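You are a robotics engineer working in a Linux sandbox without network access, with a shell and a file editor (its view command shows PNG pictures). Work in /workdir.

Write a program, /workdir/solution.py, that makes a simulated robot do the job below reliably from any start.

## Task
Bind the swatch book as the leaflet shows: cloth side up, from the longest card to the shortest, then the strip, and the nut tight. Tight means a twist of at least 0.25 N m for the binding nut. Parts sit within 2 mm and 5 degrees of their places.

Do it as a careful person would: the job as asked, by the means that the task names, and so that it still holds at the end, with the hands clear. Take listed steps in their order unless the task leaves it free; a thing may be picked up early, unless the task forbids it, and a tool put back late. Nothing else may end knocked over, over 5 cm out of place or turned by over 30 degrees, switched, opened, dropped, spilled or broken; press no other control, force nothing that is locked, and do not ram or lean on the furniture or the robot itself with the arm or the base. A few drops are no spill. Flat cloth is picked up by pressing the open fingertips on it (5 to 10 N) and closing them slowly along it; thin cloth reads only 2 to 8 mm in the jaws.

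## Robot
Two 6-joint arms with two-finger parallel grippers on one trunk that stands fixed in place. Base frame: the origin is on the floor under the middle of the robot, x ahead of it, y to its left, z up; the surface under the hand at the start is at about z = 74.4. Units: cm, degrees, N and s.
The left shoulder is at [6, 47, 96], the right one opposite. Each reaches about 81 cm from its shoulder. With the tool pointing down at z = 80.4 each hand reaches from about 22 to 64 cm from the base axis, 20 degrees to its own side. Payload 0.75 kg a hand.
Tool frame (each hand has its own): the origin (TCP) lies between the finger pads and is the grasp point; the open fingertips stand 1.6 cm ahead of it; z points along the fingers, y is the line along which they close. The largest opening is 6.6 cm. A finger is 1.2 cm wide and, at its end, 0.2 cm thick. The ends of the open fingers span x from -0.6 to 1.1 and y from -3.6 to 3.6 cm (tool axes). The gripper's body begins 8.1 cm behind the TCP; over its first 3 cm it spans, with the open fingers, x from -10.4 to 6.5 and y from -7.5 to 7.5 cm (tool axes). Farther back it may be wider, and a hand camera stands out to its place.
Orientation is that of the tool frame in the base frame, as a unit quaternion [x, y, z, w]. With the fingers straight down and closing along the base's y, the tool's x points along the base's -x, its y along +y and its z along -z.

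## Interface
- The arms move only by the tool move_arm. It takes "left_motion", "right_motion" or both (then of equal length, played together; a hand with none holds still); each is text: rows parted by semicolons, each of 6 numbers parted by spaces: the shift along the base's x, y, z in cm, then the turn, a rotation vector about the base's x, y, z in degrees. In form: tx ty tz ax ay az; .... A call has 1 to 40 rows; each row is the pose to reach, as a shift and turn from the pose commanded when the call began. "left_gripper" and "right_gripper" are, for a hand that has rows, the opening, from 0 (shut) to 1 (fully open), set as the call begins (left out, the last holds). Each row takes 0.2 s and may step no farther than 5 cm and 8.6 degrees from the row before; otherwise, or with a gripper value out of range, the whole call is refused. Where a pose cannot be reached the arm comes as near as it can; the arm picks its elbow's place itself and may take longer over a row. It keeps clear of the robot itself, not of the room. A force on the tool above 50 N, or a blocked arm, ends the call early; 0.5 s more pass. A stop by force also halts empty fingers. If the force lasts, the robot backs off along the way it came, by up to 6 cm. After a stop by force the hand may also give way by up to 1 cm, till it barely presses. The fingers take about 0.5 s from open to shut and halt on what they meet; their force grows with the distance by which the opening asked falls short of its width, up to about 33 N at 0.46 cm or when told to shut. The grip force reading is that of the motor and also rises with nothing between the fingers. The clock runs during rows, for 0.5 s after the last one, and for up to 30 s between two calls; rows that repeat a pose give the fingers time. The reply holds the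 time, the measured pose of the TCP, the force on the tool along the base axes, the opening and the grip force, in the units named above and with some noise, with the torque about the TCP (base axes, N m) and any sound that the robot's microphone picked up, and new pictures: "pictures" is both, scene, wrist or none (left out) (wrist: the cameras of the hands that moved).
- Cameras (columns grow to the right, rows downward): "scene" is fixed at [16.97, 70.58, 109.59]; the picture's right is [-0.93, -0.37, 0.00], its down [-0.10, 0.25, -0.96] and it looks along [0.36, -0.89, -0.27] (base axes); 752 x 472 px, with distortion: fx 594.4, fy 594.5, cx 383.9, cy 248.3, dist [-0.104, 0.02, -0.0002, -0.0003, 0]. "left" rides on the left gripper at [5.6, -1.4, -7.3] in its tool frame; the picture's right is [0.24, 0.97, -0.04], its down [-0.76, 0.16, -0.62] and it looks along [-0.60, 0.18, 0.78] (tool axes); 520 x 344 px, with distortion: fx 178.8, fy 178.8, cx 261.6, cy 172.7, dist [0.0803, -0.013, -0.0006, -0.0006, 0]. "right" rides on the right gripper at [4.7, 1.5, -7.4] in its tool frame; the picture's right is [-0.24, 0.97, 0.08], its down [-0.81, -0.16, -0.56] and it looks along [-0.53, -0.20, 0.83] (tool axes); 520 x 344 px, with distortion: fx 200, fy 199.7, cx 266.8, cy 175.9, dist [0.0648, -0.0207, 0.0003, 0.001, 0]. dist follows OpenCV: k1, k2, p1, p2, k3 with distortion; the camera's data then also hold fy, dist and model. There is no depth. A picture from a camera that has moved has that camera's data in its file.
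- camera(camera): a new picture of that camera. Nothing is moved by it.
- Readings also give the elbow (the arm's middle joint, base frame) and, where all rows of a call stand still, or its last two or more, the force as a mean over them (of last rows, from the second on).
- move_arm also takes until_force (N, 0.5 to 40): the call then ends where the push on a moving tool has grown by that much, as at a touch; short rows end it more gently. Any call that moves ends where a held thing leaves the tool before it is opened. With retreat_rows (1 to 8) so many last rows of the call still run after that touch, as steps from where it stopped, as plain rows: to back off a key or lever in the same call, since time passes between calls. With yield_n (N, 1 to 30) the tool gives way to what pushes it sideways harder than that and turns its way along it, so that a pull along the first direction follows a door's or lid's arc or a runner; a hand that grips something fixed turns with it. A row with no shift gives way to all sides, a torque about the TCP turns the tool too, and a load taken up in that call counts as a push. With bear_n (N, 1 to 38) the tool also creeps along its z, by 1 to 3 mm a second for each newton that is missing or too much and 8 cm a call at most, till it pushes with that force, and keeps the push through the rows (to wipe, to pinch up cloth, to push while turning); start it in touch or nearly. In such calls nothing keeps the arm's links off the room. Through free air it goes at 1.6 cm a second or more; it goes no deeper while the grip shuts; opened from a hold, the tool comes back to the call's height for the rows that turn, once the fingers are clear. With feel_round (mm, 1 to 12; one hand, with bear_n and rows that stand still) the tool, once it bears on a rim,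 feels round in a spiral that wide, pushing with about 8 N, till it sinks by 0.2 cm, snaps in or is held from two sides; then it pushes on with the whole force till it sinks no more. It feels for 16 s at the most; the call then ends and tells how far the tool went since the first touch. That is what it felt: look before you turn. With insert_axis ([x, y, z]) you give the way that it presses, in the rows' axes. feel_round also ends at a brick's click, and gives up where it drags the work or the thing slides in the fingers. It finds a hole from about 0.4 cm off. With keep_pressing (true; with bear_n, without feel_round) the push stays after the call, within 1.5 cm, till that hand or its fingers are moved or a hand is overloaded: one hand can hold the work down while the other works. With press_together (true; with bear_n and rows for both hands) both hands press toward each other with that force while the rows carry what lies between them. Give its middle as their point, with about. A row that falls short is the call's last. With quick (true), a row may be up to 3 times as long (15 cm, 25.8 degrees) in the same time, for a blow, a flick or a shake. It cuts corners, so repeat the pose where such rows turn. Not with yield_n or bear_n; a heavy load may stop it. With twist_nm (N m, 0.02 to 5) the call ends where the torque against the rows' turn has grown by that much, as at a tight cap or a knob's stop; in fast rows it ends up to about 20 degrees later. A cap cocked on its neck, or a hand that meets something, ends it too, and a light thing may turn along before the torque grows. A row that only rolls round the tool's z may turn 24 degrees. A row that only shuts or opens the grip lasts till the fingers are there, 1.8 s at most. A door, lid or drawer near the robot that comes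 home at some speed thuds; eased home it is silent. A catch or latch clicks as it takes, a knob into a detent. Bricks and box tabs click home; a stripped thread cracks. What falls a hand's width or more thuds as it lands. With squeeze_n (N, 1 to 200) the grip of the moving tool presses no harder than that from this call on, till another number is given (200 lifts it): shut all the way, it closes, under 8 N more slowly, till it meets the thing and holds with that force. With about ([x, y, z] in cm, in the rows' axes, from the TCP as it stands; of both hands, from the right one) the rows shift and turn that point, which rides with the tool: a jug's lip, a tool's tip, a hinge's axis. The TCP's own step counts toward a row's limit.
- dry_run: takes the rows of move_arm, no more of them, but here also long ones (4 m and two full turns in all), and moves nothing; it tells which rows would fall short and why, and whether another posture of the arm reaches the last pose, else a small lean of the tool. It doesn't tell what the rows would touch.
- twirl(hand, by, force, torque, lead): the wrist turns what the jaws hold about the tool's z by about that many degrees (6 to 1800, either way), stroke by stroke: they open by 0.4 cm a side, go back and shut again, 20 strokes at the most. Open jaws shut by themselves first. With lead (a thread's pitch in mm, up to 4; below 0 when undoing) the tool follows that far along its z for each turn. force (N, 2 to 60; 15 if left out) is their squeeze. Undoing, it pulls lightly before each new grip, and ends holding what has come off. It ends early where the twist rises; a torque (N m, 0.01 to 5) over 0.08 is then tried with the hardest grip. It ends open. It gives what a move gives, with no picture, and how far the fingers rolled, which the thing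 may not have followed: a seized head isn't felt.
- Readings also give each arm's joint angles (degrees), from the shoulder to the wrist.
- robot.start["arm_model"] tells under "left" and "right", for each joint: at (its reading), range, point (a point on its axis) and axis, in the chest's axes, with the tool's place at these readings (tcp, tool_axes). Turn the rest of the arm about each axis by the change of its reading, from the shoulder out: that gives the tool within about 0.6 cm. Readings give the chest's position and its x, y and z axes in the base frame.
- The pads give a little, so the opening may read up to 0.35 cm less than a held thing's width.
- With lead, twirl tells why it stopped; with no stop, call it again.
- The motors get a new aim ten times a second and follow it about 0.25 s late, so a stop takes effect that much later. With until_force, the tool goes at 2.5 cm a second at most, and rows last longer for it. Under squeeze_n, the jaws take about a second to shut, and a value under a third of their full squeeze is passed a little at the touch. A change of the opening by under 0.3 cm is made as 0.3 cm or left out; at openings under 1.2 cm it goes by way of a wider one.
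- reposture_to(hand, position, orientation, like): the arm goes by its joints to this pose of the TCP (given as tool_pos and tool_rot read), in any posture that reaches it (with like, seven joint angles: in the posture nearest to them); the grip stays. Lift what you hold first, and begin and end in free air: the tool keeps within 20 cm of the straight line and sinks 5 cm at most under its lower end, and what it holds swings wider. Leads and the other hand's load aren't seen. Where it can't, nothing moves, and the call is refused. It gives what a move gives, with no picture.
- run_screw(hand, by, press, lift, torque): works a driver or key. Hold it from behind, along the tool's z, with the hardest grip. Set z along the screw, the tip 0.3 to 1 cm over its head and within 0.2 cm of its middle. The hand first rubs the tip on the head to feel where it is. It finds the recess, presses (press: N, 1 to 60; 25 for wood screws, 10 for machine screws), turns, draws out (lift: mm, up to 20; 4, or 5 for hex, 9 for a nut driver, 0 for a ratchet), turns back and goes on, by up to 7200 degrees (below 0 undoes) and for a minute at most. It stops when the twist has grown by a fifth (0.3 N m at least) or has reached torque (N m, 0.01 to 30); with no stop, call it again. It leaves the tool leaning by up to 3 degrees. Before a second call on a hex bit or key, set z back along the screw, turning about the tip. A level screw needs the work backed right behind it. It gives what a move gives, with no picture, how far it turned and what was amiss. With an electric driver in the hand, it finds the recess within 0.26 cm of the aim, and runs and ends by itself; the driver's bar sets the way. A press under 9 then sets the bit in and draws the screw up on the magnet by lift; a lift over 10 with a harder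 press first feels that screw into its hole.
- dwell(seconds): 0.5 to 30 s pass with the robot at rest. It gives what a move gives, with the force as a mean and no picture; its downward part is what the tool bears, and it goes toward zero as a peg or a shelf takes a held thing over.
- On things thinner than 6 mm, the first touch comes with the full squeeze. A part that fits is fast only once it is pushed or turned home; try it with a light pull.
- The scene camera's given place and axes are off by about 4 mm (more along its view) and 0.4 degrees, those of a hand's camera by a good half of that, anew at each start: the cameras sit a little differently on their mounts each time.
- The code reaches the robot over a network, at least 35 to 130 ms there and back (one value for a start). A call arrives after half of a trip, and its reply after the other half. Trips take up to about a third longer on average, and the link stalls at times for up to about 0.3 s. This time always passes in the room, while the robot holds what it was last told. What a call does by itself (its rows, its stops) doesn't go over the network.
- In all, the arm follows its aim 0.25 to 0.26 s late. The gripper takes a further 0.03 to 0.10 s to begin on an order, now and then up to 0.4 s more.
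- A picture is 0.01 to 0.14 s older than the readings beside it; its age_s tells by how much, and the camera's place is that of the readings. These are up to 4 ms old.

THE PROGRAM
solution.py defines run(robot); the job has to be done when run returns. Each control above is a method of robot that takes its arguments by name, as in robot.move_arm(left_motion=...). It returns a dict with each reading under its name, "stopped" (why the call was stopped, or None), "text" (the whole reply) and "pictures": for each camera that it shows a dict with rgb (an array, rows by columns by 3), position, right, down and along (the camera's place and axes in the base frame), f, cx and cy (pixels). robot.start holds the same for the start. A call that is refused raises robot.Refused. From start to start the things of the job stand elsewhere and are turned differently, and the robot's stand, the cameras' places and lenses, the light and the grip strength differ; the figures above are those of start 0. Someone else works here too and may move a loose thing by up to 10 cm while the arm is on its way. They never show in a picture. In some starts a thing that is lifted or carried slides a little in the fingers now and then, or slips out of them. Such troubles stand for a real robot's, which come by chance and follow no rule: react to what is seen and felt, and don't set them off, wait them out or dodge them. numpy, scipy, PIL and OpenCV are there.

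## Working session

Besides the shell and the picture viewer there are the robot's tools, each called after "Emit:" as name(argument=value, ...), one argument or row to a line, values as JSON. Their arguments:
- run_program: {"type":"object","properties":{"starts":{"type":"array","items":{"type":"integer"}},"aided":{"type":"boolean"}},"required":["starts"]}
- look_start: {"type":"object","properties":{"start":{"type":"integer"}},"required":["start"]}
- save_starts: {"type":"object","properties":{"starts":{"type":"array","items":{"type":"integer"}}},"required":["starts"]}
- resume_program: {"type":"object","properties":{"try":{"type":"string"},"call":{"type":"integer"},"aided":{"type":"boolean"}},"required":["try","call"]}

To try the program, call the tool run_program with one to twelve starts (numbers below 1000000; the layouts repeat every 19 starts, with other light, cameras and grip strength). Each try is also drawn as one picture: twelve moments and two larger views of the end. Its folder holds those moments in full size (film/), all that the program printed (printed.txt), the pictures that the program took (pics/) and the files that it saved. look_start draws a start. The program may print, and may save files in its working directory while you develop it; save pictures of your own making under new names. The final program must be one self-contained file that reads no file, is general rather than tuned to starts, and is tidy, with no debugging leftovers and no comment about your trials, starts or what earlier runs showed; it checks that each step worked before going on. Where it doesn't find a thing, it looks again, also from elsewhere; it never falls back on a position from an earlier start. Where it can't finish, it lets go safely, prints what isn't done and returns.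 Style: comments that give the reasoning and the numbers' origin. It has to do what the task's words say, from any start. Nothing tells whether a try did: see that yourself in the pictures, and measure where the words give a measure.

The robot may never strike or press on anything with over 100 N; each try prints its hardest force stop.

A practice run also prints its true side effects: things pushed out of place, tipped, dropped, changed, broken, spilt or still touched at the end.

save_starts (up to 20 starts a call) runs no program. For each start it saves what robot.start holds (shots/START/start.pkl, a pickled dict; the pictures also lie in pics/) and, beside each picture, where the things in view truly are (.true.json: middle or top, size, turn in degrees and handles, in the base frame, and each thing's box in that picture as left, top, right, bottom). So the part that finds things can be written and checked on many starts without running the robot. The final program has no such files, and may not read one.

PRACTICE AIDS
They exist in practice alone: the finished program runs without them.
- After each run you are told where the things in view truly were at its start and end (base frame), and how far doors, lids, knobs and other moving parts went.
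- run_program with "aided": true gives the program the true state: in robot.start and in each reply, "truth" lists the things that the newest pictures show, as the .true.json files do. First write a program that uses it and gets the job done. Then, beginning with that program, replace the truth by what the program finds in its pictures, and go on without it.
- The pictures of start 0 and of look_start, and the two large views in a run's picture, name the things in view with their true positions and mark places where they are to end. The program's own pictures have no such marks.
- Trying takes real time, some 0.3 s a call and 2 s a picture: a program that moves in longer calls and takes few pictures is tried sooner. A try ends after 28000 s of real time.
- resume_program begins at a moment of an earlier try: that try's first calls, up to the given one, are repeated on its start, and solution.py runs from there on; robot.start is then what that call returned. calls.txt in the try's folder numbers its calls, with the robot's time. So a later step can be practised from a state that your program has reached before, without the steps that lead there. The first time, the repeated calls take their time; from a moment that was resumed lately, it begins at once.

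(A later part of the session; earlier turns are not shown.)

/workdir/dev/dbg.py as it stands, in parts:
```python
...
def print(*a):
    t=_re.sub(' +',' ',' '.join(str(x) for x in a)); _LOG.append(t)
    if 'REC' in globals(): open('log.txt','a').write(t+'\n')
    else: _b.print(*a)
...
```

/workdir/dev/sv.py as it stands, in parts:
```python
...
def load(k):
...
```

```bash
cd /workdir && sed -n 331,800p src/p7.py
```

```text
    def take(self, part, place=None):
        """Plan a part's way to the post or to a place, and pick it up for the first leg of that way.

        Returns where on the table that leg ends, if it does, and else the number of the seat to make for.
        """
        others = self.others(part)
        routes = Routes(part, others, self.arms, self.table)
        ending = ending_costs(routes, self.back) if place is None else routes.effort(place[None], [])
        cost, arm, G, via, goal = routes.best(ending, others)
        print(part.name, 'leg %.1f' % cost, arm.name, six(G @ FLIP), via is not None and six(via), 'call', len(self.robot.log))  #DBG
        if cost > HOPELESS:
            raise Failed('the %s is out of reach' % part.name)
        self.use(arm)
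        self.pick(part, G)
        return via, goal

    def shift_book(self, place):
        """One leg of the back's way to its work place. Tells whether it is there."""
        via, _ = self.take(self.back, place)
        self.lift(self.back)
        self.lay(self.back, place if via is None else via)
        return via is None

    def add(self, part):
        """One leg of a part's way onto the book. Tells whether it is seated."""
        if self.on_post(part) and self.seated(part):
            return True
        via, goal = self.take(part)
        if self.on_post(part):
            seat = min(seats(part, self.back), key=lambda T: norm(rotvec(inv(self.back.T @ T) @ part.T)))
        else:
            self.lift(part)
            if via is not None:
                self.lay(part, via)
                return False
            seat = seats(part, self.back)[goal]
            self.thread(part, seat)
        if part.kind == 'nut':
            part.T = self.arm.tool @ part.held
        else:
            self.lower(part, seat)
            part.T = self.back.T @ at(0, 0, self.back.stack + part.thick, yaw_of(seat))
        self.let_go(part)
        self.inspect(part)
        return self.seated(part)

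    def persist(self, part, step):
        """Repeat a step till it tells that it is through. After a mishap, find again whatever may have moved."""
        doubtful = []
        for _ in range(12):
            try:
                if doubtful:
                    self.get_clear(part)
                while doubtful:
                    self.search(doubtful[-1])
                    doubtful.pop()
                if step(part):
                    return
            except (Failed, self.robot.Refused) as error:
                print('Trying again:', error)
                tell(self.robot, 'swatch', 'binding'); print('call', len(self.robot.log))  #DBG
                doubtful = list(dict.fromkeys([part, *doubtful, getattr(error, 'part', part)]))
        self.get_clear(part)
        raise Hopeless('the %s could not be dealt with' % part.name)

    # The nut

    def hold_book(self, helper):
        """Press the shut fingertips on the book's tail so that it can't turn with the nut."""
        options, costs = holds(self.back, self.back.T[None], helper, self.other(helper), self.table)
        H = options[costs.argmin()]
        print('hold %.1f' % costs.min(), six(H @ FLIP))  #DBG
        self.use(helper)
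        self.travel(helper, at(z=4) @ self.back.T @ H, opening=0)
        self.track(self.back, helper.look())
        helper.settle(at(z=1) @ self.back.T @ H, (.2, .2, .2))
        for z in (-.4, -.7, -1, -1.3):
            goal = at(z=z) @ self.back.T @ H
            helper.move(goal, step=.3, learn=False)
            print('  press', z, helper.tool[:3, 3] - goal[:3, 3], helper.reply[helper.name + '_force'])  #DBG
            if helper.tool[2, 3] > goal[2, 3] + .55:
                return
        raise Failed('the holding hand did not meet the book')

    def stroke_start(self, arm, nut):
        """The roll at which strokes begin, so that the motor block stays away from the holding hand."""
        rolls = np.arange(-165, 166, 15) * DEG
        q = arm.joints_for(self.back.T @ at(z=nut.height) @ grasp(nut))
        tools = np.array([arm.true_pose(np.r_[q[:5], roll]) for roll in rolls])
        apart = norm(apply(tools, HAND)[:, :, None] - apply(self.other(arm).tool, HAND)).min((1, 2))
        merit = apart - self.table.crowding(tools, [])
        count = round(STROKE / (15 * DEG))
        return rolls[np.argmax([merit[i:i + count + 1].min() for i in range(len(rolls) - count)])]

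    def stroke(self, arm):
        """Turn the gripped nut by one stroke. Returns the greatest twist it took, beyond the wrist's own friction."""
        turned, twists, peak = 0, [0], 0
        while turned < STROKE - DEG and peak < FIRM:
            step = min((30 if twists[-1] < .12 else 10) * DEG, STROKE - turned)
            torque = arm.roll(step, 8 * DEG)
            turned += step
            if len(self.free_twists) < 16:
                self.free_twists.append(torque)
            twists.append(torque - np.median(self.free_twists))
            peak = max(peak, np.mean(twists[-2:]))
        print('  twists', np.array(twists[1:]), '%.2f' % np.median(self.free_twists), arm.width)  #DBG
        return peak

    def run_down(self, arm, nut):
        """Turn the nut clockwise, stroke by stroke, till it is tight."""
        back, helper = self.back, self.other(arm)
        start, (width, opening) = self.stroke_start(arm, nut), span(nut, FLIP)

        def goal():
            T = back.T @ at(z=nut.height)
            return T @ grasp(nut, turn=arm.joints_for(T @ grasp(nut))[5] - start)

        arm.roll(start - arm.q[5], 20 * DEG)
        self.travel(arm, at(z=2.5) @ goal(), opening=opening)
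        peaks = [0]
        for _ in range(40):
            view = arm.look()
            view.hide(np.r_[apply(helper.tool, HAND), fingertips(helper.tool, 0)], 3)
            self.track(back, view)
            nut.T = back.T @ at(z=nut.height); print('  off', apply(inv(goal()), arm.tool[:3, 3]), back.T[:2, 3]); _ % 8 or snap('stroke', view, [self.back])  #DBG
            # Strokes about one fixed axis centre the nut by themselves. A hand that followed it would walk the book away.
            if np.any(np.abs(apply(inv(goal()), arm.tool[:3, 3])) > (.45, .45, .25)):
                arm.settle(goal(), (.12, .12, .12), 4)
                arm.relax()
                print('  settled', apply(inv(goal()), arm.tool[:3, 3])); compare(self, nut)  #DBG
            arm.grip(0, 5, squeeze_n=200)
            if abs(arm.width - width) > .45:
                raise Failed('the fingers missed the nut')
            peaks.append(self.stroke(arm))
            arm.grip(opening, 2)
            # Two firm strokes in a row prove it. Where the pads slip before that, five that were tight do.
            if min(peaks[-2:]) >= FIRM or min(peaks[-5:]) >= TIGHT:
                return
            nut.height = max(nut.height - PITCH * STROKE / (2 * np.pi), back.stack)
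            arm.roll(start - arm.q[5], 20 * DEG)
        raise Failed('the nut did not get tight')

    def tighten(self, back):
        """Screw the nut down while the other hand holds the book. Tells whether it is seen to sit on the strip."""
        nut = back.layers[-1]
        arm = min(self.arms, key=lambda a: screwing_cost(back, back.T[None], a, self.other(a), self.table)[0])
        try:
            self.hold_book(self.other(arm))
            self.run_down(arm, nut)
        finally:
            arm.grip(span(nut, FLIP)[1])
            self.park(arm)
            self.use(arm)
        nut.T = back.T @ at(z=nut.height)
        self.travel(arm, at(z=5) @ nut.T @ grasp(nut, turn=yaw_of(inv(nut.T) @ self.parked(arm) @ FLIP)), opening=OPENING)
        self.inspect(nut)
        print('  nut over strip %.2f' % (nut.T[2, 3] - back.T[2, 3] - back.stack))  #DBG
        return self.on_post(nut) and nut.T[2, 3] < back.T[2, 3] + back.stack + .4

    def run(self):
        self.set_up()
        back = self.back
        place = work_place(back, self.others(back), self.arms, self.table)
        if not np.allclose(place, back.T):
            self.persist(back, lambda _: self.shift_book(place))
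        for name in ORDER:
            part = self.loose[name]
            self.persist(part, self.add)
            part.height = part.thick + ((POST_HEIGHT - CATCH) * back.scale if name == 'nut' else back.stack)
            back.layers.append(self.loose.pop(name))
            self.undone.remove(name)
        self.persist(back, self.tighten)


PITCH = .1
STROKE, TIGHT, FIRM = 120 * DEG, .25, .38
CATCH = .45


def run(robot):
    job = Job(robot)
    try:
        job.run()
        print('The swatch book is bound.')
    except (Hopeless, Failed, robot.Refused) as error:
        print('Stopped, because %s. Not done: %s.' % (error, ', '.join(job.undone)))
    for arm in (job.arm, job.other(job.arm)):
        with suppress(Failed, robot.Refused):
            job.park(arm)
```

```bash
cd /workdir && cat dev/mk.sh dev/sum.sh dev/dbg.py dev/rec.py
```

```text
cd /workdir; cat src/p*.py dev/dbg.py "$@" dev/rec.py > solution.py
# sum.sh RUN : one-line-per-part digest
for d in /workdir/runs/$1*; do echo "== $(basename $d)"; awk '
/ leg /{printf "\n%s %s %s", $1,$2,$3; if($1=="card")printf " %s",$4; lo=1}
/^ (track|hand|inspect)/{v=($1=="hand")?$(NF-1):$NF; if(v<.62) printf " {%s %s}",($1=="track"?$2:$1),v}
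/^ hidden/{printf " H"} /^ peck/{printf " p"} /^ pull/{printf " pull"} /^ down/{if($3>.4)printf " STUCK"}
/^ seat/{gsub(/[][]/,""); printf " z%s",$4} /^hold/{printf "\nhold %s",$2} /^ press/{printf " pr"} /^ settled/{printf "S"} /^ twists/{printf "."; t2=t1; t1=$0}
/^ nut over/{printf "\n%s\n%s\n%s",t2,t1,$0} /^(Trying|search|Stopped)/{printf "\n  !%s",substr($0,1,90)} /^call/{printf " @%s",$2} END{print ""}' $d/log.txt | sed 's/ leg//' | awk 'BEGIN{ORS=""} /^(card|strip|nut|back|hold)/{print " | " $0; next} NF{print "\n" $0} END{print "\n"}'; done
np.set_printoptions(precision=2, suppress=True, linewidth=200)
_N=[0]
def snap(tag,view,parts=(),S=2):
    im=cv2.resize(view.rgb,None,fx=S,fy=S,interpolation=cv2.INTER_CUBIC)
    for p in parts:
        X=apply(p.T,p.edges(apply(inv(p.T),view.eye))[:,:3]); uv=view.project(X)
        for u,ok in zip(((uv+.5)*S).astype(int),view.sees(X)):
            if 0<=u[0]<im.shape[1] and 0<=u[1]<im.shape[0]: im[u[1],u[0]]=(0,255,0) if ok else (255,0,255)
    _N[0]+=1; cv2.putText(im,'%d %s'%(_N[0],tag),(5,im.shape[0]-10),0,.9,(255,255,0),2); cv2.imwrite('d%03d.jpg'%_N[0],im[...,::-1],[1,93])
def six(T): return np.r_[T[:3,3],rotvec(T)/DEG]
def truth_parts(T):
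    out={}; LEN=dict(green=16.5,cream=14.5,red=12.5,grey=10.5,purple=8.5,black=6.5)
    s=[t['size'][1]/18.4 for t in T if t['name']=='swatch book back'][0]
    for t in T:
        k=t['name'].split()[0]; c=t['centre']; M=at(*c,(t['yaw']+90)*DEG)
        if t['name']=='swatch book back': out['back']=Part('back',s,M@at(s*7.3,0,-1.7*s),18.4)
        elif k in LEN and 'swatch' in t['name']: out[k]=Part('card',s,M@at(s*(LEN[k]/2-1.3),0,.15),LEN[k])
        elif t['name']=='binding strip': out['strip']=Part('strip',s,M@at(0,0,.4*s),2.6)
        elif t['name']=='binding nut': out['nut']=Part('nut',s,M@at(0,0,.7*s),2.5)
    return out
def tell(robot,*names):
    for n,kw,r in robot.log[::-1]:
        if r.get('truth'):
            print('   truth',[(t['name'][:11],t['centre'],t['yaw'],t['tilt']) for t in r['truth'] if any(k in t['name'] for k in names)]); return

import builtins as _b, re as _re
_LOG=[]
def print(*a):
    t=_re.sub(' +',' ',' '.join(str(x) for x in a)); _LOG.append(t)
    if 'REC' in globals(): open('log.txt','a').write(t+'\n')
    else: _b.print(*a)
def verdict(rec):
    T={}
    for n,kw,r in rec.log:
        for t in r.get('truth',[]): T[t['name']]=t
    o=''
    if T:
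        P=truth_parts(list(T.values())); b=P.pop('back'); h=0
        for k in ('green','cream','red','grey','purple','black','strip','nut'):
            h+=P[k].thick; d=(inv(b.T)@P[k].T)[:3,3]-[0,0,h]
            if norm(d)>.25: o+=' %s OFF %s'%(k,d.round(1) if norm(d)<3 else '')
    _b.print('VERDICT',o or 'ok',[l[14:60] for l in _LOG if l.startswith('Trying')][:5],[l[:110] for l in _LOG if l.startswith(('Stopped','The swatch'))])

def compare(job,part):
    T={t['name']:t for n,kw,r in job.robot.log for t in r.get('truth',[])}
    if not T: return
    P={p.name:p for p in truth_parts(list(T.values())).values()}
    print('   true',(inv(P['back'].T)@P[part.name].T)[:3,3],'seen',(inv(job.back.T)@part.T)[:3,3],'book',(job.back.T-P['back'].T)[:3,3])
# ---- dev recorder (not part of the final program)
import pickle as _pk
class Rec:
    def __init__(s, robot):
        s._r = robot; s.log = [('start', {}, robot.start)]; s.start = robot.start; s.Refused = robot.Refused
    def __getattr__(s, name):
        f = getattr(s._r, name)
        def g(**kw):
            r = f(**kw)
            s.log.append((name, kw, r))
            return r
        return g
    def save(s):
        with open('log.pkl', 'wb') as fh: _pk.dump(s.log, fh)
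_run0 = run
def run(robot):
    rec = Rec(robot)
    globals()['REC'] = rec
    try:
        _run0(rec)
    except Exception:
        import traceback; _b.print(traceback.format_exc()[-600:])
    finally:
        verdict(rec)
        if any(l.startswith(('Trying', 'Stopped')) for l in _LOG): rec.save()
```

```bash
cd /workdir && ls runs | tail -12; for r in 027_start2 027_start4 026_start1; do echo == $r; grep -n -A200 '^.*hold ' runs/$r/log.txt | grep -v track | cut -c1-170 | head -130; done
```

```text
022_start54
022_start55
022_start56
023_start0
024_start0
025_start0
026_start0
026_start1
026_start3
026_start7
027_start2
027_start4
== 027_start2
205:hold 0.0 [-14.76 2.53 1.48 -17.26 -29.9 -58.27]
207- press -0.4 [0.25 0.28 0.77] [-8.6, -9.0, 6.8]
209- off [-0.05 -0.01 -2.44] [30.64 12.08]
210- settled [ 0.1 -0.07 0.08]
211- true [-0.02 -0.01 4.65] seen [0. 0. 4.65] book [ 0.36 -0.33 0.11]
212- twists [0. 0.06 0. 0. ] 0.11 2.31
214- off [ 0.25 -0.05 0.03] [30.75 11.85]
215- twists [-0.01 -0.06 -0.02 -0. ] 0.10 2.28
217- off [ 0.15 0.02 -0.02] [30.63 11.89]
218- twists [ 0.07 -0.05 0.08 0.06] 0.11 2.28
220- off [ 0.19 -0.08 -0.05] [30.69 11.83]
221- twists [0.04 0.04 0.09 0.04] 0.13 2.28
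223- off [ 0.23 -0.07 -0.08] [30.69 11.86]
224- twists [-0. -0.04 0.05 0.04] 0.13 2.28
226- off [ 0.13 0.03 -0.11] [30.69 11.88]
227- twists [-0.09 0.06 0.04 0.02] 0.13 2.28
229- off [ 0.38 -0.15 -0.11] [30.74 11.85]
230- twists [-0.06 -0.04 -0.03 -0.01] 0.13 2.28
232- off [ 0.2 0.15 -0.15] [30.54 11.91]
233- twists [-0.05 -0.06 -0.04 0.04] 0.13 2.31
235- off [ 0.16 -0.1 -0.2 ] [30.69 11.91]
236- twists [0.02 0.03 0.05 0.06] 0.13 2.31
238- off [ 0.31 -0.11 -0.23] [30.73 11.85]
239- twists [-0.02 -0.07 -0.07 -0.03] 0.13 2.28
241- off [ 0.13 0.08 -0.25] [30.61 11.87]
242- settled [-0.05 -0.01 0.02]
243- true [-0.06 -0.04 4.35] seen [0. 0. 4.32] book [ 0.38 -0.32 0.12]
244- twists [0.03 0.02 0.03 0.03] 0.13 2.31
246- off [ 0.28 -0.3 -0.05] [30.96 11.64]
247- twists [-0.04 -0.04 -0.06 -0.04] 0.13 2.31
249- off [ 0.08 0.21 -0.08] [30.58 11.56]
250- twists [-0.07 0.02 -0.07 0.05] 0.13 2.31
252- off [ 0.31 -0.17 -0.11] [30.85 11.57]
253- twists [ 0.01 -0.03 -0.07 -0.09] 0.13 2.35
255- off [ 0.24 0.08 -0.15] [30.66 11.61]
256- twists [ 0.03 -0.07 -0.07 -0.08] 0.13 2.35
258- off [ 0.23 0.03 -0.17] [30.72 11.6 ]
259- twists [-0.02 -0.05 -0.1 0.02] 0.13 2.35
261- off [ 0.21 -0.05 -0.21] [30.74 11.6 ]
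262- twists [ 0.06 -0.02 -0.07 0.02] 0.13 2.35
264- off [ 0.21 -0.08 -0.24] [30.72 11.59]
265- twists [-0.04 -0.05 0.04 0. ] 0.13 2.35
267- off [ 0.24 -0.08 -0.28] [30.73 11.59]
268- settled [ 0.06 -0.05 0.06]
269- true [-0.01 0.09 4.15] seen [-0. 0. 4.05] book [ 0.3 -0.4 0.11]
270- twists [ 0.02 0.04 -0.08 0.01] 0.13 2.35
272- off [ 0.21 -0.17 0.08] [30.84 11.39]
273- twists [0.03 0.01 0.01 0.04] 0.13 2.35
275- off [ 0.2 -0.05 0.03] [30.75 11.4 ]
276- twists [0.15 0.22 0.25 0.28 0.37 0.41] 0.13 2.28
278- off [ 0.11 -0.3 -0.01] [31.08 11.73]
279- twists [0.39 0.5 ] 0.13 2.28
280- inspect 0.74
281- true [-0.02 -0.01 4.05] seen [ 0.01 -0.03 3.93] book [ 0.29 -0.37 0.18]
282- nut over strip 0.01
283-The swatch book is bound.
== 027_start4
236:hold 0.0 [-14.29 2.53 1.48 -17.26 -29.9 -58.27]
238- press -0.4 [ 0.21 -0.14 5.19] [1.9, 1.7, 2.8]
240- off [ 0.11 0.06 -2.49] [33.56 0.51]
241- settled [-0.17 0.01 -0.04]
242- true [ 0.06 -0.06 4.38] seen [-0. 0. 4.5] book [ 0.31 -0.03 0.13]
243- twists [ 0. -0.03 0.06 0.01] 0.09 2.25
245-Trying again: the back is not where it was
246- truth [('swatch book', [26.0, 0.2, 76.0], -84.0, 0), ('green satin', [26.3, 0.1, 74.6], -84.0, 0), ('cream cotto', [27.3, 0.3, 74.9], -84.0, 0), ('red satin s', [28.
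247-call 539
248- book 0.56 0.74 [33.26 0.79 74.49 -0.13 0.02 5.87]
249- book 0.41 0.07 [ 23.35 5.38 74.49 0. -0.01 121.27]
250- book 0.37 0.02 [ 22.64 -8.46 74.49 0. -0. 139.56]
251- book 0.37 0.08 [ 21.93 -5.74 74.49 -0.04 0. -170.7 ]
252- book 0.37 0.15 [24.21 9.66 74.49 -0.05 0.02 96.92]
253-search back None [33.26 0.79 74.49 -0.13 0.02 5.87]
254:hold 0.0 [-14.29 2.53 1.48 -17.26 -29.9 -58.27]
256- press -0.4 [0.4 0.09 7.8 ] [-0.9, 2.0, 5.2]
258- off [ 0.27 -0.09 -1.63] [33.29 0.71]
259- settled [-0.09 -0.1 0.5 ]
260- true [-0.02 -0.12 4.38] seen [-0. 0. 4.46] book [ 0.39 -0.22 0.1 ]
261- twists [ 0.04 0.04 0.03 -0.01] 0.12 2.25
263-Trying again: the back is not where it was
264- truth [('swatch book', [26.8, 3.7, 76.0], -113.0, 0), ('green satin', [27.1, 3.5, 74.6], -112.0, 0), ('cream cotto', [28.0, 3.1, 74.9], -112.0, 0), ('red satin s', [
265-call 591
266- book 0.62 0.73 [ 33.57 0.87 74.44 0.12 -0.2 -22.26]
267- book 0.39 0.07 [ 22.58 -1.06 74.49 0.02 -0.01 -135.06]
268- book 0.38 0.02 [ 22.11 -6.12 74.49 0. -0. 175.2 ]
269- book 0.37 0.07 [ 25.92 0.64 74.49 0. -0.01 -130.89]
270- book 0.37 0.04 [ 23.29 7.04 74.49 -0.02 0. 179.93]
271-search back None [ 33.57 0.87 74.44 0.12 -0.2 -22.26]
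272:hold 0.0 [-14.29 2.53 1.48 -17.26 -29.9 -58.27]
274- press -0.4 [-1.24 -0.08 5.89] [0.3, -1.0, 3.6]
276- off [-0.14 0.09 -2.53] [33.56 0.81]
277- settled [ 0.05 -0.09 0.13]
278- true [0. 0.02 4.28] seen [0. 0. 4.43] book [ 0.37 -0.18 0.06]
279- twists [ 0. 0.01 0.01 -0.02] 0.13 2.25
281-Trying again: the back is not where it was
282- truth [('swatch book', [33.9, 8.1, 76.0], 176.0, 0), ('green satin', [33.8, 7.7, 74.6], 176.0, 0), ('cream cotto', [33.7, 6.8, 74.9], 176.0, 0), ('red satin s', [33.
283-call 640
284- book 0.72 0.79 [ 33.69 1.04 74.44 0.04 -0.45 -93.88]
285- book 0.41 0.09 [ 23.75 7.56 74.49 -0.1 -0.04 -161.17]
286- book 0.40 0.10 [ 25.11 4.98 74.49 -0.04 0. -143.72]
287- book 0.39 0.11 [ 24.99 16.55 74.49 0.04 0. 152.73]
288- book 0.39 0.15 [ 26.45 9.41 74.49 0.12 0. 174.01]
289-search back None [ 33.69 1.04 74.44 0.04 -0.45 -93.88]
290:hold 0.0 [-14.29 2.53 1.48 -17.26 -29.9 -58.27]
292- press -0.4 [ 0.16 -0.15 0.5 ] [-6.9, 7.5, 16.6]
293- press -0.7 [ 0.18 -0.17 0.79] [3.1, -0.1, 18.5]
295- off [ 0.41 -0.4 -2.6 ] [33.76 0.6 ]
296- settled [ 0.02 -0.02 0.07]
297- true [-0.02 -0.12 4.28] seen [-0. 0. 4.4] book [ 0.25 -0.28 0.08]
298- twists [ 0. -0. -0.02 0.03] 0.12 2.21
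300- off [ 0.2 -0.14 0.04] [33.46 0.45]
301- twists [ 0.08 0.03 -0. -0.01] 0.12 2.21
303- off [ 0.5 -0.13 -0.09] [33.39 0.44]
304- settled [ 0.02 -0.03 0.06]
305- true [-0.02 0. 4.28] seen [ 0. -0. 4.33] book [ 0.3 -0.24 0.07]
306- twists [ 0.04 0.02 0.04 -0.01] 0.12 2.21
308- off [ 0.37 -0.18 0.01] [33.17 0.32]
309- twists [ 0.01 -0. 0.05 0.03] 0.12 2.21
311- off [0.12 0.1 0.02] [33.11 0.42]
312- twists [ 0.03 0.01 -0.02 0.02] 0.12 2.23
314- off [ 0.28 -0.18 -0.03] [33.22 0.33]
315- twists [ 0.02 -0.04 0.01 0. ] 0.12 2.21
317- off [ 0.22 0.02 -0.05] [33.14 0.37]
318- twists [ 0.04 0.02 -0. -0. ] 0.12 2.21
320- off [ 0.15 0.03 -0.12] [33.19 0.4 ]
321- twists [-0.01 -0.03 0.03 0.01] 0.12 2.23
323- off [ 0.08 -0.13 -0.24] [33.27 0.3 ]
324- twists [ 0.02 -0.06 0.01 0.07] 0.12 2.23
326- off [ 0.21 -0.17 -0.27] [33.29 0.33]
327- settled [-0.11 -0.01 0.17]
328- true [-0.02 0.12 3.98] seen [0. 0. 4.1] book [ 0.42 -0.26 0.07]
329- twists [ 0.05 -0.03 0.07 0.04] 0.12 2.25
331- off [ 0.32 -0.25 -0.03] [33.01 0.18]
332- twists [-0.02 0. 0.06 0.01] 0.12 2.23
334- off [0.1 0.09 0.03] [32.98 0.29]
335- twists [-0.02 -0.01 0. 0.01] 0.12 2.27
337- off [ 0.04 -0.1 -0.1 ] [33.09 0.22]
338- twists [ 0.04 0.02 -0. -0.01] 0.12 2.27
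340- off [ 0.15 -0.04 -0.09] [33.05 0.26]
341- twists [0.03 0.06 0.03 0.12] 0.12 2.27
343- off [ 0.16 -0.04 -0.12] [33.04 0.27]
344-Trying again: stopped in row 2 (right hand): the held thing left the tool; the commanded pose is now the measured one
345- truth [('swatch book', [33.0, 7.7, 76.0], 170.0, 0), ('green satin', [33.0, 7.5, 74.6], 170.0, 0), ('cream cotto', [32.8, 6.5, 74.9], 170.0, 0), ('red satin s', [32.
346-call 805
347- book 0.72 0.80 [ 32.15 0.81 74.43 0.09 -0.37 -99.94]
348- book 0.55 0.20 [ 35.36 0.6 74.45 0.08 0.19 -85.79]
349- book 0.39 0.15 [ 25.88 9.87 74.44 -0.1 0.01 168.38]
350- book 0.38 0.12 [ 27.38 14.11 74.45 -0.23 0.11 153.42]
351- book 0.37 0.01 [ 22. -6.66 74.43 0. 0. 170.89]
352-search back None [ 32.15 0.81 74.43 0.09 -0.37 -99.94]
353:hold 0.0 [-14.29 2.53 1.48 -17.26 -29.9 -58.27]
355- press -0.4 [ 0.1 -0.16 0.54] [-7.8, 8.0, 12.5]
356- press -0.7 [ 0.12 -0.19 0.82] [-7.5, 7.2, 15.5]
358- off [-0.35 0.35 -2.51] [32.22 0.49]
359- settled [ 0.03 0.02 -0.01]
360- true [0.08 0.04 3.88] seen [-0. 0. 3.93] book [ 0.34 -0.2 0.08]
361- twists [0.09 0.27 0.12 0.29 0.23 0.02] 0.12 2.12
363- off [-0.21 -0.66 -0.12] [31.49 1. ]
364- settled [0.05 0.02 0.12]
365- true [-0.01 -0. 3.88] seen [0. 0. 3.9] book [ 0.29 -0.2 0.08]
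366- twists [0.05 0.1 0.1 0.25] 0.12 2.18
368- off [ 0.05 -0.61 0.09] [30.79 1.5 ]
369- settled [-0.03 0.02 -0.04]
370- true [-0.08 0.04 3.88] seen [0. 0. 3.86] book [ 0.35 -0.14 0.08]
371-Trying again: stopped in row 2 (right hand): the held thing left the tool; the commanded pose is now the measured one
372- truth [('swatch book', [31.9, 9.2, 76.0], 153.0, 0), ('green satin', [31.8, 9.0, 74.6], 153.0, 0), ('cream cotto', [31.4, 8.1, 74.9], 153.0, 0), ('red satin s', [31.
373-call 871
374- book 0.72 0.80 [ 29.11 2.87 74.44 -0.06 -0.38 -116.88]
375- book 0.39 0.12 [ 35.81 1.42 74.46 -0.04 -0.02 -86.32]
376- book 0.38 0.12 [ 40.13 2.97 74.46 0.07 0.04 -55.31]
377- book 0.38 0.03 [ 22.34 -8.55 74.46 0.02 -0. 154.62]
378- book 0.38 0.03 [ 21.25 -10.64 74.46 0.02 -0.01 166.16]
379-search back None [ 29.11 2.87 74.44 -0.06 -0.38 -116.88]
380:hold 0.0 [-14.29 2.53 1.48 -17.26 -29.9 -58.27]
382- press -0.4 [ 0.03 -0.02 0.55] [-10.0, 8.2, 12.5]
383- press -0.7 [ 0.12 -0.14 0.83] [-10.1, 8.2, 15.9]
385- off [ 0.33 -0.2 -2.39] [29.15 2.55]
386- settled [-0.14 0.05 -0.03]
387- true [ 0.08 -0. 3.88] seen [0. 0. 3.86] book [ 0.31 -0.22 0.07]
388-Trying again: stopped in row 2 (right hand): the held thing left the tool; the commanded pose is now the measured one
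389- truth [('swatch book', [32.4, 7.7, 76.0], 159.0, 0), ('green satin', [32.3, 7.4, 74.6], 159.0, 0), ('cream cotto', [32.0, 6.5, 74.9], 159.0, 0), ('red satin s', [31.
390-call 914
391- book 0.70 0.79 [ 30.21 1.1 74.46 0.04 -0.31 -111.08]
392- book 0.41 0.09 [ 23.43 9.73 74.46 -0.04 -0.01 -166.7 ]
393- book 0.40 0.18 [ 26.46 10.24 74.44 0.54 -0.08 162.77]
394- book 0.38 0.10 [ 23.93 18.1 74.45 0.22 -0.05 157.1 ]
395- book 0.37 0.06 [ 23.05 -0.76 74.46 -0.02 -0.02 165.44]
396-search back None [ 30.21 1.1 74.46 0.04 -0.31 -111.08]
== 026_start1
194:hold 0.0 [-14.83 -1.94 1.62 9.81 -23.69 44.27]
196- press 0.4 [ 0.06 -0.07 0.04] [-11.9, 10.0, 3.1]
197- press 0 [ 0.09 -0.08 0.22] [-1.1, 0.7, 5.4]
198- press -0.3 [ 0.12 -0.1 0.47] [5.2, -3.4, 7.4]
200- true [0.02 0.05 4.65] seen [-0.02 0.01 4.66] book [-0.31 -0.03 -0.04]
201- twists [0. 0.03 0.02 0.01] 0.13 2.33
203- true [0.04 0.02 4.65] seen [-0.11 -0.26 4.66] book [-0.36 0.02 -0.04]
204- twists [ 0. -0.05 0. 0.02] 0.13 2.33
206- true [ 0.04 -0.04 4.55] seen [-0.21 -0.98 4.64] book [-0.34 0.06 -0.02]
207- twists [-0.07 -0. 0. 0.01] 0.13 2.33
209- true [-0.02 0.09 4.55] seen [-0.33 -1.11 4.64] book [-0.29 -0. -0.02]
210- twists [-0.02 -0. 0.01 -0.04] 0.13 2.33
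212- true [0.05 0.03 4.55] seen [-0.41 -1.56 4.65] book [-0.36 0.08 -0.03]
213- twists [-0.07 -0.03 -0.06 -0.07] 0.13 2.33
215- true [ 0.08 -0.01 4.45] seen [-0.54 -1.85 4.65] book [-0.4 0.08 -0.03]
216- twists [-0.03 -0.05 -0.07 -0.03] 0.13 2.33
218- true [ 0.03 -0. 4.45] seen [-0.65 -2.25 4.64] book [-0.35 0.09 -0.02]
219- twists [-0.01 -0.05 -0.06 0. ] 0.13 2.33
221- true [ 0.02 -0.03 4.45] seen [-0.76 -2.66 4.65] book [-0.32 0.11 -0.03]
222- twists [ 0. -0.05 -0.05 -0.1 ] 0.13 2.33
224- true [ 0.06 -0.06 4.35] seen [-0.89 -2.96 4.66] book [-0.41 0.1 -0.04]
225- twists [-0.05 0.01 -0.02 -0.02] 0.13 2.33
227- true [ 0.02 -0.03 4.35] seen [-0.8 -2.83 4.66] book [-0.35 0.04 -0.04]
228- twists [-0.03 -0.01 0.03 0.1 ] 0.13 2.33
230- true [-0.03 -0.02 4.35] seen [-0.93 -3.1 4.66] book [-0.36 0.06 -0.04]
231- twists [-0.07 -0.06 -0.01 -0.06] 0.13 2.33
233- true [-0.03 -0.04 4.25] seen [-1.09 -3.51 4.65] book [-0.33 0.06 -0.03]
234- twists [-0.05 -0.01 -0.07 -0.09] 0.13 2.33
236- true [-0.02 -0.07 4.25] seen [-1.26 -4.02 4.67] book [-0.31 0.07 -0.05]
237- twists [ 0.01 -0.04 -0.02 -0.02] 0.13 2.33
239- true [ 0.05 -0.01 4.25] seen [-1.47 -4.54 4.66] book [-0.4 0.07 -0.05]
240- twists [-0.05 -0.02 -0.07 -0.04] 0.13 2.33
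242- true [-0.01 0.02 4.15] seen [-1.72 -5.08 4.67] book [-0.34 0.05 -0.05]
243- twists [-0.04 0.01 -0.05 -0.03] 0.13 2.33
245- true [ 0.02 -0.01 4.15] seen [-1.95 -5.5 4.66] book [-0.38 0.02 -0.04]
246- twists [-0.1 0.02 0.03 0.03] 0.13 2.33
248- true [-0.06 -0.08 4.15] seen [-2.09 -5.66 4.66] book [-0.36 0.11 -0.04]
249- twists [-0. 0.06 0.01 0.03] 0.13 2.31
251- true [-0. 0. 4.05] seen [-2.04 -5.63 4.67] book [-0.38 0.09 -0.05]
252- twists [-0.05 -0.05 -0.02 -0.01] 0.13 2.31
254- true [-0.06 -0.08 4.05] seen [-1.96 -5.71 4.66] book [-0.34 0.08 -0.05]
255- twists [-0.01 -0.06 -0.02 -0.01] 0.13 2.31
257- true [-0.02 0.02 4.05] seen [-2.24 -5.89 4.68] book [-0.34 0.08 -0.06]
258- twists [-0.02 -0.01 -0.02 -0.01] 0.13 2.3
260- true [ 0.04 -0.03 3.95] seen [-2.37 -6.17 4.69] book [-0.32 0.02 -0.07]
261- twists [-0.05 0.09 0.08 0.28] 0.13 2.27
263- true [-0.02 0.02 3.95] seen [-2.19 -6.03 4.68] book [-0.37 0.02 -0.07]
264- twists [0.36 0.4 0.44] 0.13 2.29
265- inspect 0.82
266- true [-0. 0. 3.95] seen [ 0.08 -0.01 4.05] book [-0.26 -0.05 0. ]
267- nut over strip 0.14
268-The swatch book is bound.
```

```bash
cd /workdir && sed -n 396,520p runs/027_start4/log.txt | grep -v 'book 0\.\|track' | cut -c1-170; ls runs/027_start4 | head -8; cat dev/lg2.py dev/ev.py; python3 - <<'E'
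import pickle
L=pickle.load(open('runs/027_start4/log.pkl','rb'))
for n,kw,r in L[::-1]:
    t=[t for t in r.get('truth',[]) if 'nut' in t['name']]
    if t: print(t); break
print(L[800][2]['text'])
E
```

```text
search back None [ 30.21 1.1 74.46 0.04 -0.31 -111.08]
hold 0.0 [-14.29 2.53 1.48 -17.26 -29.9 -58.27]
 press -0.4 [ 0.14 -0.03 0.57] [-9.1, 8.6, 10.4]
 off [ 0.29 -0.31 -2.51] [30.25 0.86]
 settled [-0.11 0.07 0.06]
 true [0.06 0.02 3.88] seen [0. 0. 3.86] book [ 0.35 -0.21 0.08]
Trying again: stopped in row 1 (right hand): the held thing left the tool; the commanded pose is now the measured one
 truth [('swatch book', [32.1, 8.4, 76.0], 151.0, 0), ('green satin', [32.0, 8.2, 74.6], 152.0, 0), ('cream cotto', [31.6, 7.3, 74.9], 151.0, 0), ('red satin s', [31.1, 6
call 957
search back None [ 29.12 2.19 74.45 -0.03 -0.26 -118.55]
hold 0.0 [-14.29 2.53 1.48 -17.26 -29.9 -58.27]
 press -0.4 [ 0.09 -0.05 0.57] [-9.2, 9.6, 12.6]
 off [ 0.35 -0.26 -2.49] [29.1 1.92]
 settled [0.13 0.06 0.02]
 true [ 0.04 -0.02 3.88] seen [0. 0. 3.86] book [ 0.27 -0.21 0.08]
 twists [ 0.29 0.12 0.18 0.03 0.14 -0.12] 0.12 2.02
 off [ 0.29 0.57 -0.06] [28.45 2.15]
 settled [ 0.26 -0.05 -0.13]
 true [-0.01 -0.15 3.88] seen [-0. 0. 3.83] book [ 0.23 -0.16 0.04]
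Trying again: stopped in row 4 (right hand): the held thing left the tool; the commanded pose is now the measured one
 truth [('swatch book', [30.8, 7.6, 76.0], 145.0, 0), ('green satin', [30.7, 7.4, 74.6], 145.0, 0), ('cream cotto', [30.2, 6.6, 74.9], 144.0, 0), ('red satin s', [29.6, 5
call 1010
search back None [ 27.14 1.86 74.44 -0.06 -0.17 -125.41]
hold 0.0 [-14.29 2.53 1.48 -17.26 -29.9 -58.27]
 press -0.4 [ 0.05 -0.07 0.57] [-10.7, 10.0, 11.2]
 off [ 0.32 -0.26 -2.59] [27.13 1.68]
 settled [-0.19 0.03 0.04]
 true [-0. -0.03 3.88] seen [0. 0. 3.83] book [ 0.31 -0.2 0.08]
Trying again: stopped in row 2 (right hand): the held thing left the tool; the commanded pose is now the measured one
 truth [('swatch book', [31.3, 5.9, 76.0], 153.0, 0), ('green satin', [31.1, 5.7, 74.6], 153.0, 0), ('cream cotto', [30.7, 4.8, 74.9], 153.0, 0), ('red satin s', [30.3, 3
call 1054
search back None [ 28.47 -0.42 74.46 -0.04 -0.35 -116.58]
hold 0.0 [-14.29 2.53 1.48 -17.26 -29.9 -58.27]
 press -0.4 [-0.14 0.26 0.57] [-2.5, 5.5, 13.5]
 off [ 0.37 -0.17 -2.58] [28.41 -0.63]
 settled [-0.01 0. -0.04]
 true [-0.1 0.01 3.88] seen [0. 0. 3.83] book [ 0.36 -0.14 0.08]
Trying again: stopped in row 4 (right hand): the held thing left the tool; the commanded pose is now the measured one
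 truth [('swatch book', [30.4, 5.8, 76.0], 148.0, 0), ('green satin', [30.2, 5.6, 74.6], 148.0, 0), ('cream cotto', [29.8, 4.7, 74.9], 148.0, 0), ('red satin s', [29.2, 3
call 1093
search back None [ 27.05 -0.22 74.45 -0.05 -0.22 -122.03]
hold 0.0 [-14.29 2.53 1.48 -17.26 -29.9 -58.27]
 press -0.4 [ 0.18 -0.13 0.59] [-6.5, 6.9, 9.5]
 off [ 0.29 -0.2 -2.64] [27.03 -0.47]
 settled [-0.14 0.09 0.01]
 true [0.07 0.03 3.88] seen [-0. 0. 3.83] book [ 0.31 -0.24 0.09]
 twists [0.3 0.32 0.14 0.3 0.29 0.14 0.2 0.29 0.15 0.18] 0.12 2.21
 off [ 0.06 0.23 -0.08] [26.65 -0.3 ]
 twists [0.2 0.29 0.21 0.06 0.16 0.33 0.12 0.15] 0.12 2.21
 off [-0. 0.45 -0.09] [26.46 -0.1 ]
 settled [ 0.02 -0.04 -0.03]
 true [-0.06 0.06 3.88] seen [0. 0. 3.79] book [ 0.34 -0.18 0.06]
 twists [0.1 0.47 0.47] 0.12 1.87
 off [ 0.54 0.61 -0.01] [25.58 0.14]
 settled [ 0.08 -0.06 0.08]
 true [-0.06 -0.08 3.88] seen [0. 0. 3.79] book [ 0.25 -0.17 0.05]
Trying again: stopped in row 4 (right hand): the held thing left the tool; the commanded pose is now the measured one
 truth [('swatch book', [30.5, 4.5, 76.0], 152.0, 0), ('green satin', [30.3, 4.2, 74.6], 152.0, 0), ('cream cotto', [29.9, 3.4, 74.9], 151.0, 0), ('red satin s', [29.4, 2
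call 1175
search back None [ 27.53 -1.76 74.44 -0.04 -0.25 -118.22]
hold 0.0 [-14.29 2.53 1.48 -17.26 -29.9 -58.27]
 press -0.4 [ 0.2 -0.07 0.56] [-10.8, 11.1, 12.0]
 off [-0.23 0.41 -2.57] [27.53 -1.94]
 settled [ 0.02 0.09 -0.06]
 true [-0.05 -0.06 3.88] seen [0. 0. 3.79] book [ 0.29 -0.07 0.1 ]
Trying again: stopped in row 2 (right hand): the held thing left the tool; the commanded pose is now the measured one
 truth [('swatch book', [30.6, 5.9, 76.0], 141.0, 0), ('green satin', [30.4, 5.7, 74.6], 141.0, 0), ('cream cotto', [29.8, 4.9, 74.9], 141.0, 0), ('red satin s', [29.2, 4
call 1218
Stopped, because the back could not be dealt with. Not done: tightening.
calls.txt
d001.jpg
d002.jpg
d003.jpg
d004.jpg
d005.jpg
d006.jpg
d007.jpg
import pickle,sys,glob,numpy as np
np.set_printoptions(precision=1,suppress=True,linewidth=200)
L=pickle.load(open(glob.glob(f'/workdir/runs/{sys.argv[1]}*/log.pkl')[0],'rb'))
f=lambda v:' '.join('%.1f'%x for x in v)
for i in range(int(sys.argv[2]),min(int(sys.argv[3]),len(L))):
    n,kw,r=L[i]; h='left' if 'left_motion' in kw or kw.get('hand')=='left' else 'right'
    print(i,h[0],*['| %s r%.0f F %s w%.2f'%(f(r[a+'_tool_pos']),r[a+'_joint angles'][-1],' '.join('%.0f'%x for x in r[a+'_force']),r[a+'_gripper_width']) for a in ('left','right')],(r['stopped'] or '')[:30],*[(t['name'][-4:],f(t['centre']),t['yaw'],t['tilt']) for t in r.get('truth',[]) if r['pictures'] and any(k in t['name'] for k in sys.argv[4:])])
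# events: things that jump between pictures while not near a closed hand
import pickle,sys,glob,numpy as np
L=pickle.load(open(glob.glob(f'/workdir/runs/{sys.argv[1]}*/log.pkl')[0],'rb')); last={}
for i,(n,kw,r) in enumerate(L):
    if r.get('stopped'): print(i,'STOP',r['stopped'][:90])
    s=[l[:80] for l in r.get('text','').split('\n') if 'sound' in l or 'hear' in l]
    if s: print(i,s)
    for t in r.get('truth',[]) if r['pictures'] else []:
        if not any(k in t['name'] for k in sys.argv[2:]): continue
        k=t['name']+('LR'[t['centre'][1]<-2] if 'rest' in t['name'] else ''); c=np.r_[t['centre'],t['yaw']/8]
        if k in last and np.linalg.norm(c-last[k][0])>.6: print(last[k][1],'-',i,k,last[k][0][:3],'->',t['centre'],t['yaw'],t['tilt'],'L',r['left_tool_pos'],'R',r['right_tool_pos'])
        last[k]=(c,i)
[{'name': 'binding nut', 'centre': [26.2, 0.5, 77.6], 'size': [2.4, 2.4, 1.3], 'yaw': -77.0, 'tilt': 0, 'foot_top_z': [76.9, 78.3]}, {'name': 'tension nut', 'centre': [26.3, -66.5, 74.7], 'size': [2.7, 2.7, 1.4], 'yaw': -47.0, 'tilt': 0, 'foot_top_z': [74.0, 75.4]}]
clock: 1252.8
left_tool_pos: [36.98, 14.9, 76.55]
left_tool_rot: [-0.198, 0.933, -0.077, -0.29]
left_force: [-2.4, 1.4, 1.7]
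left_wrist_torque: [-0.07, -0.09, 0.02]
left_gripper_width: 0.0
left_finger_force: 24.9
left_joint angles: [33.2, 47.3, 0.0, 82.2, 31.4, 72.6, 41.5]
left_elbow: [27.8, 32.69, 112.02]
right_tool_pos: [30.58, -23.41, 96.13]
right_tool_rot: [-0.427, 0.904, 0.002, -0.013]
right_force: [6.2, 6.3, 0.4]
right_wrist_torque: [-0.05, 0.08, 0.12]
right_gripper_width: 3.59
right_finger_force: 0.0
right_joint angles: [43.5, 0.5, 0.0, 108.7, 0.7, 72.2, -7.4]
right_elbow: [10.5, -42.69, 125.9]
right joints allow a turn about the tool's z of: [180.0, -160.0]
chest position: [0.01, -0.0, 96.0]
chest axes: [[1.0, 0.0, 0.0], [0.0, 1.0, 0.0], [0.0, 0.0, 1.0]]
```

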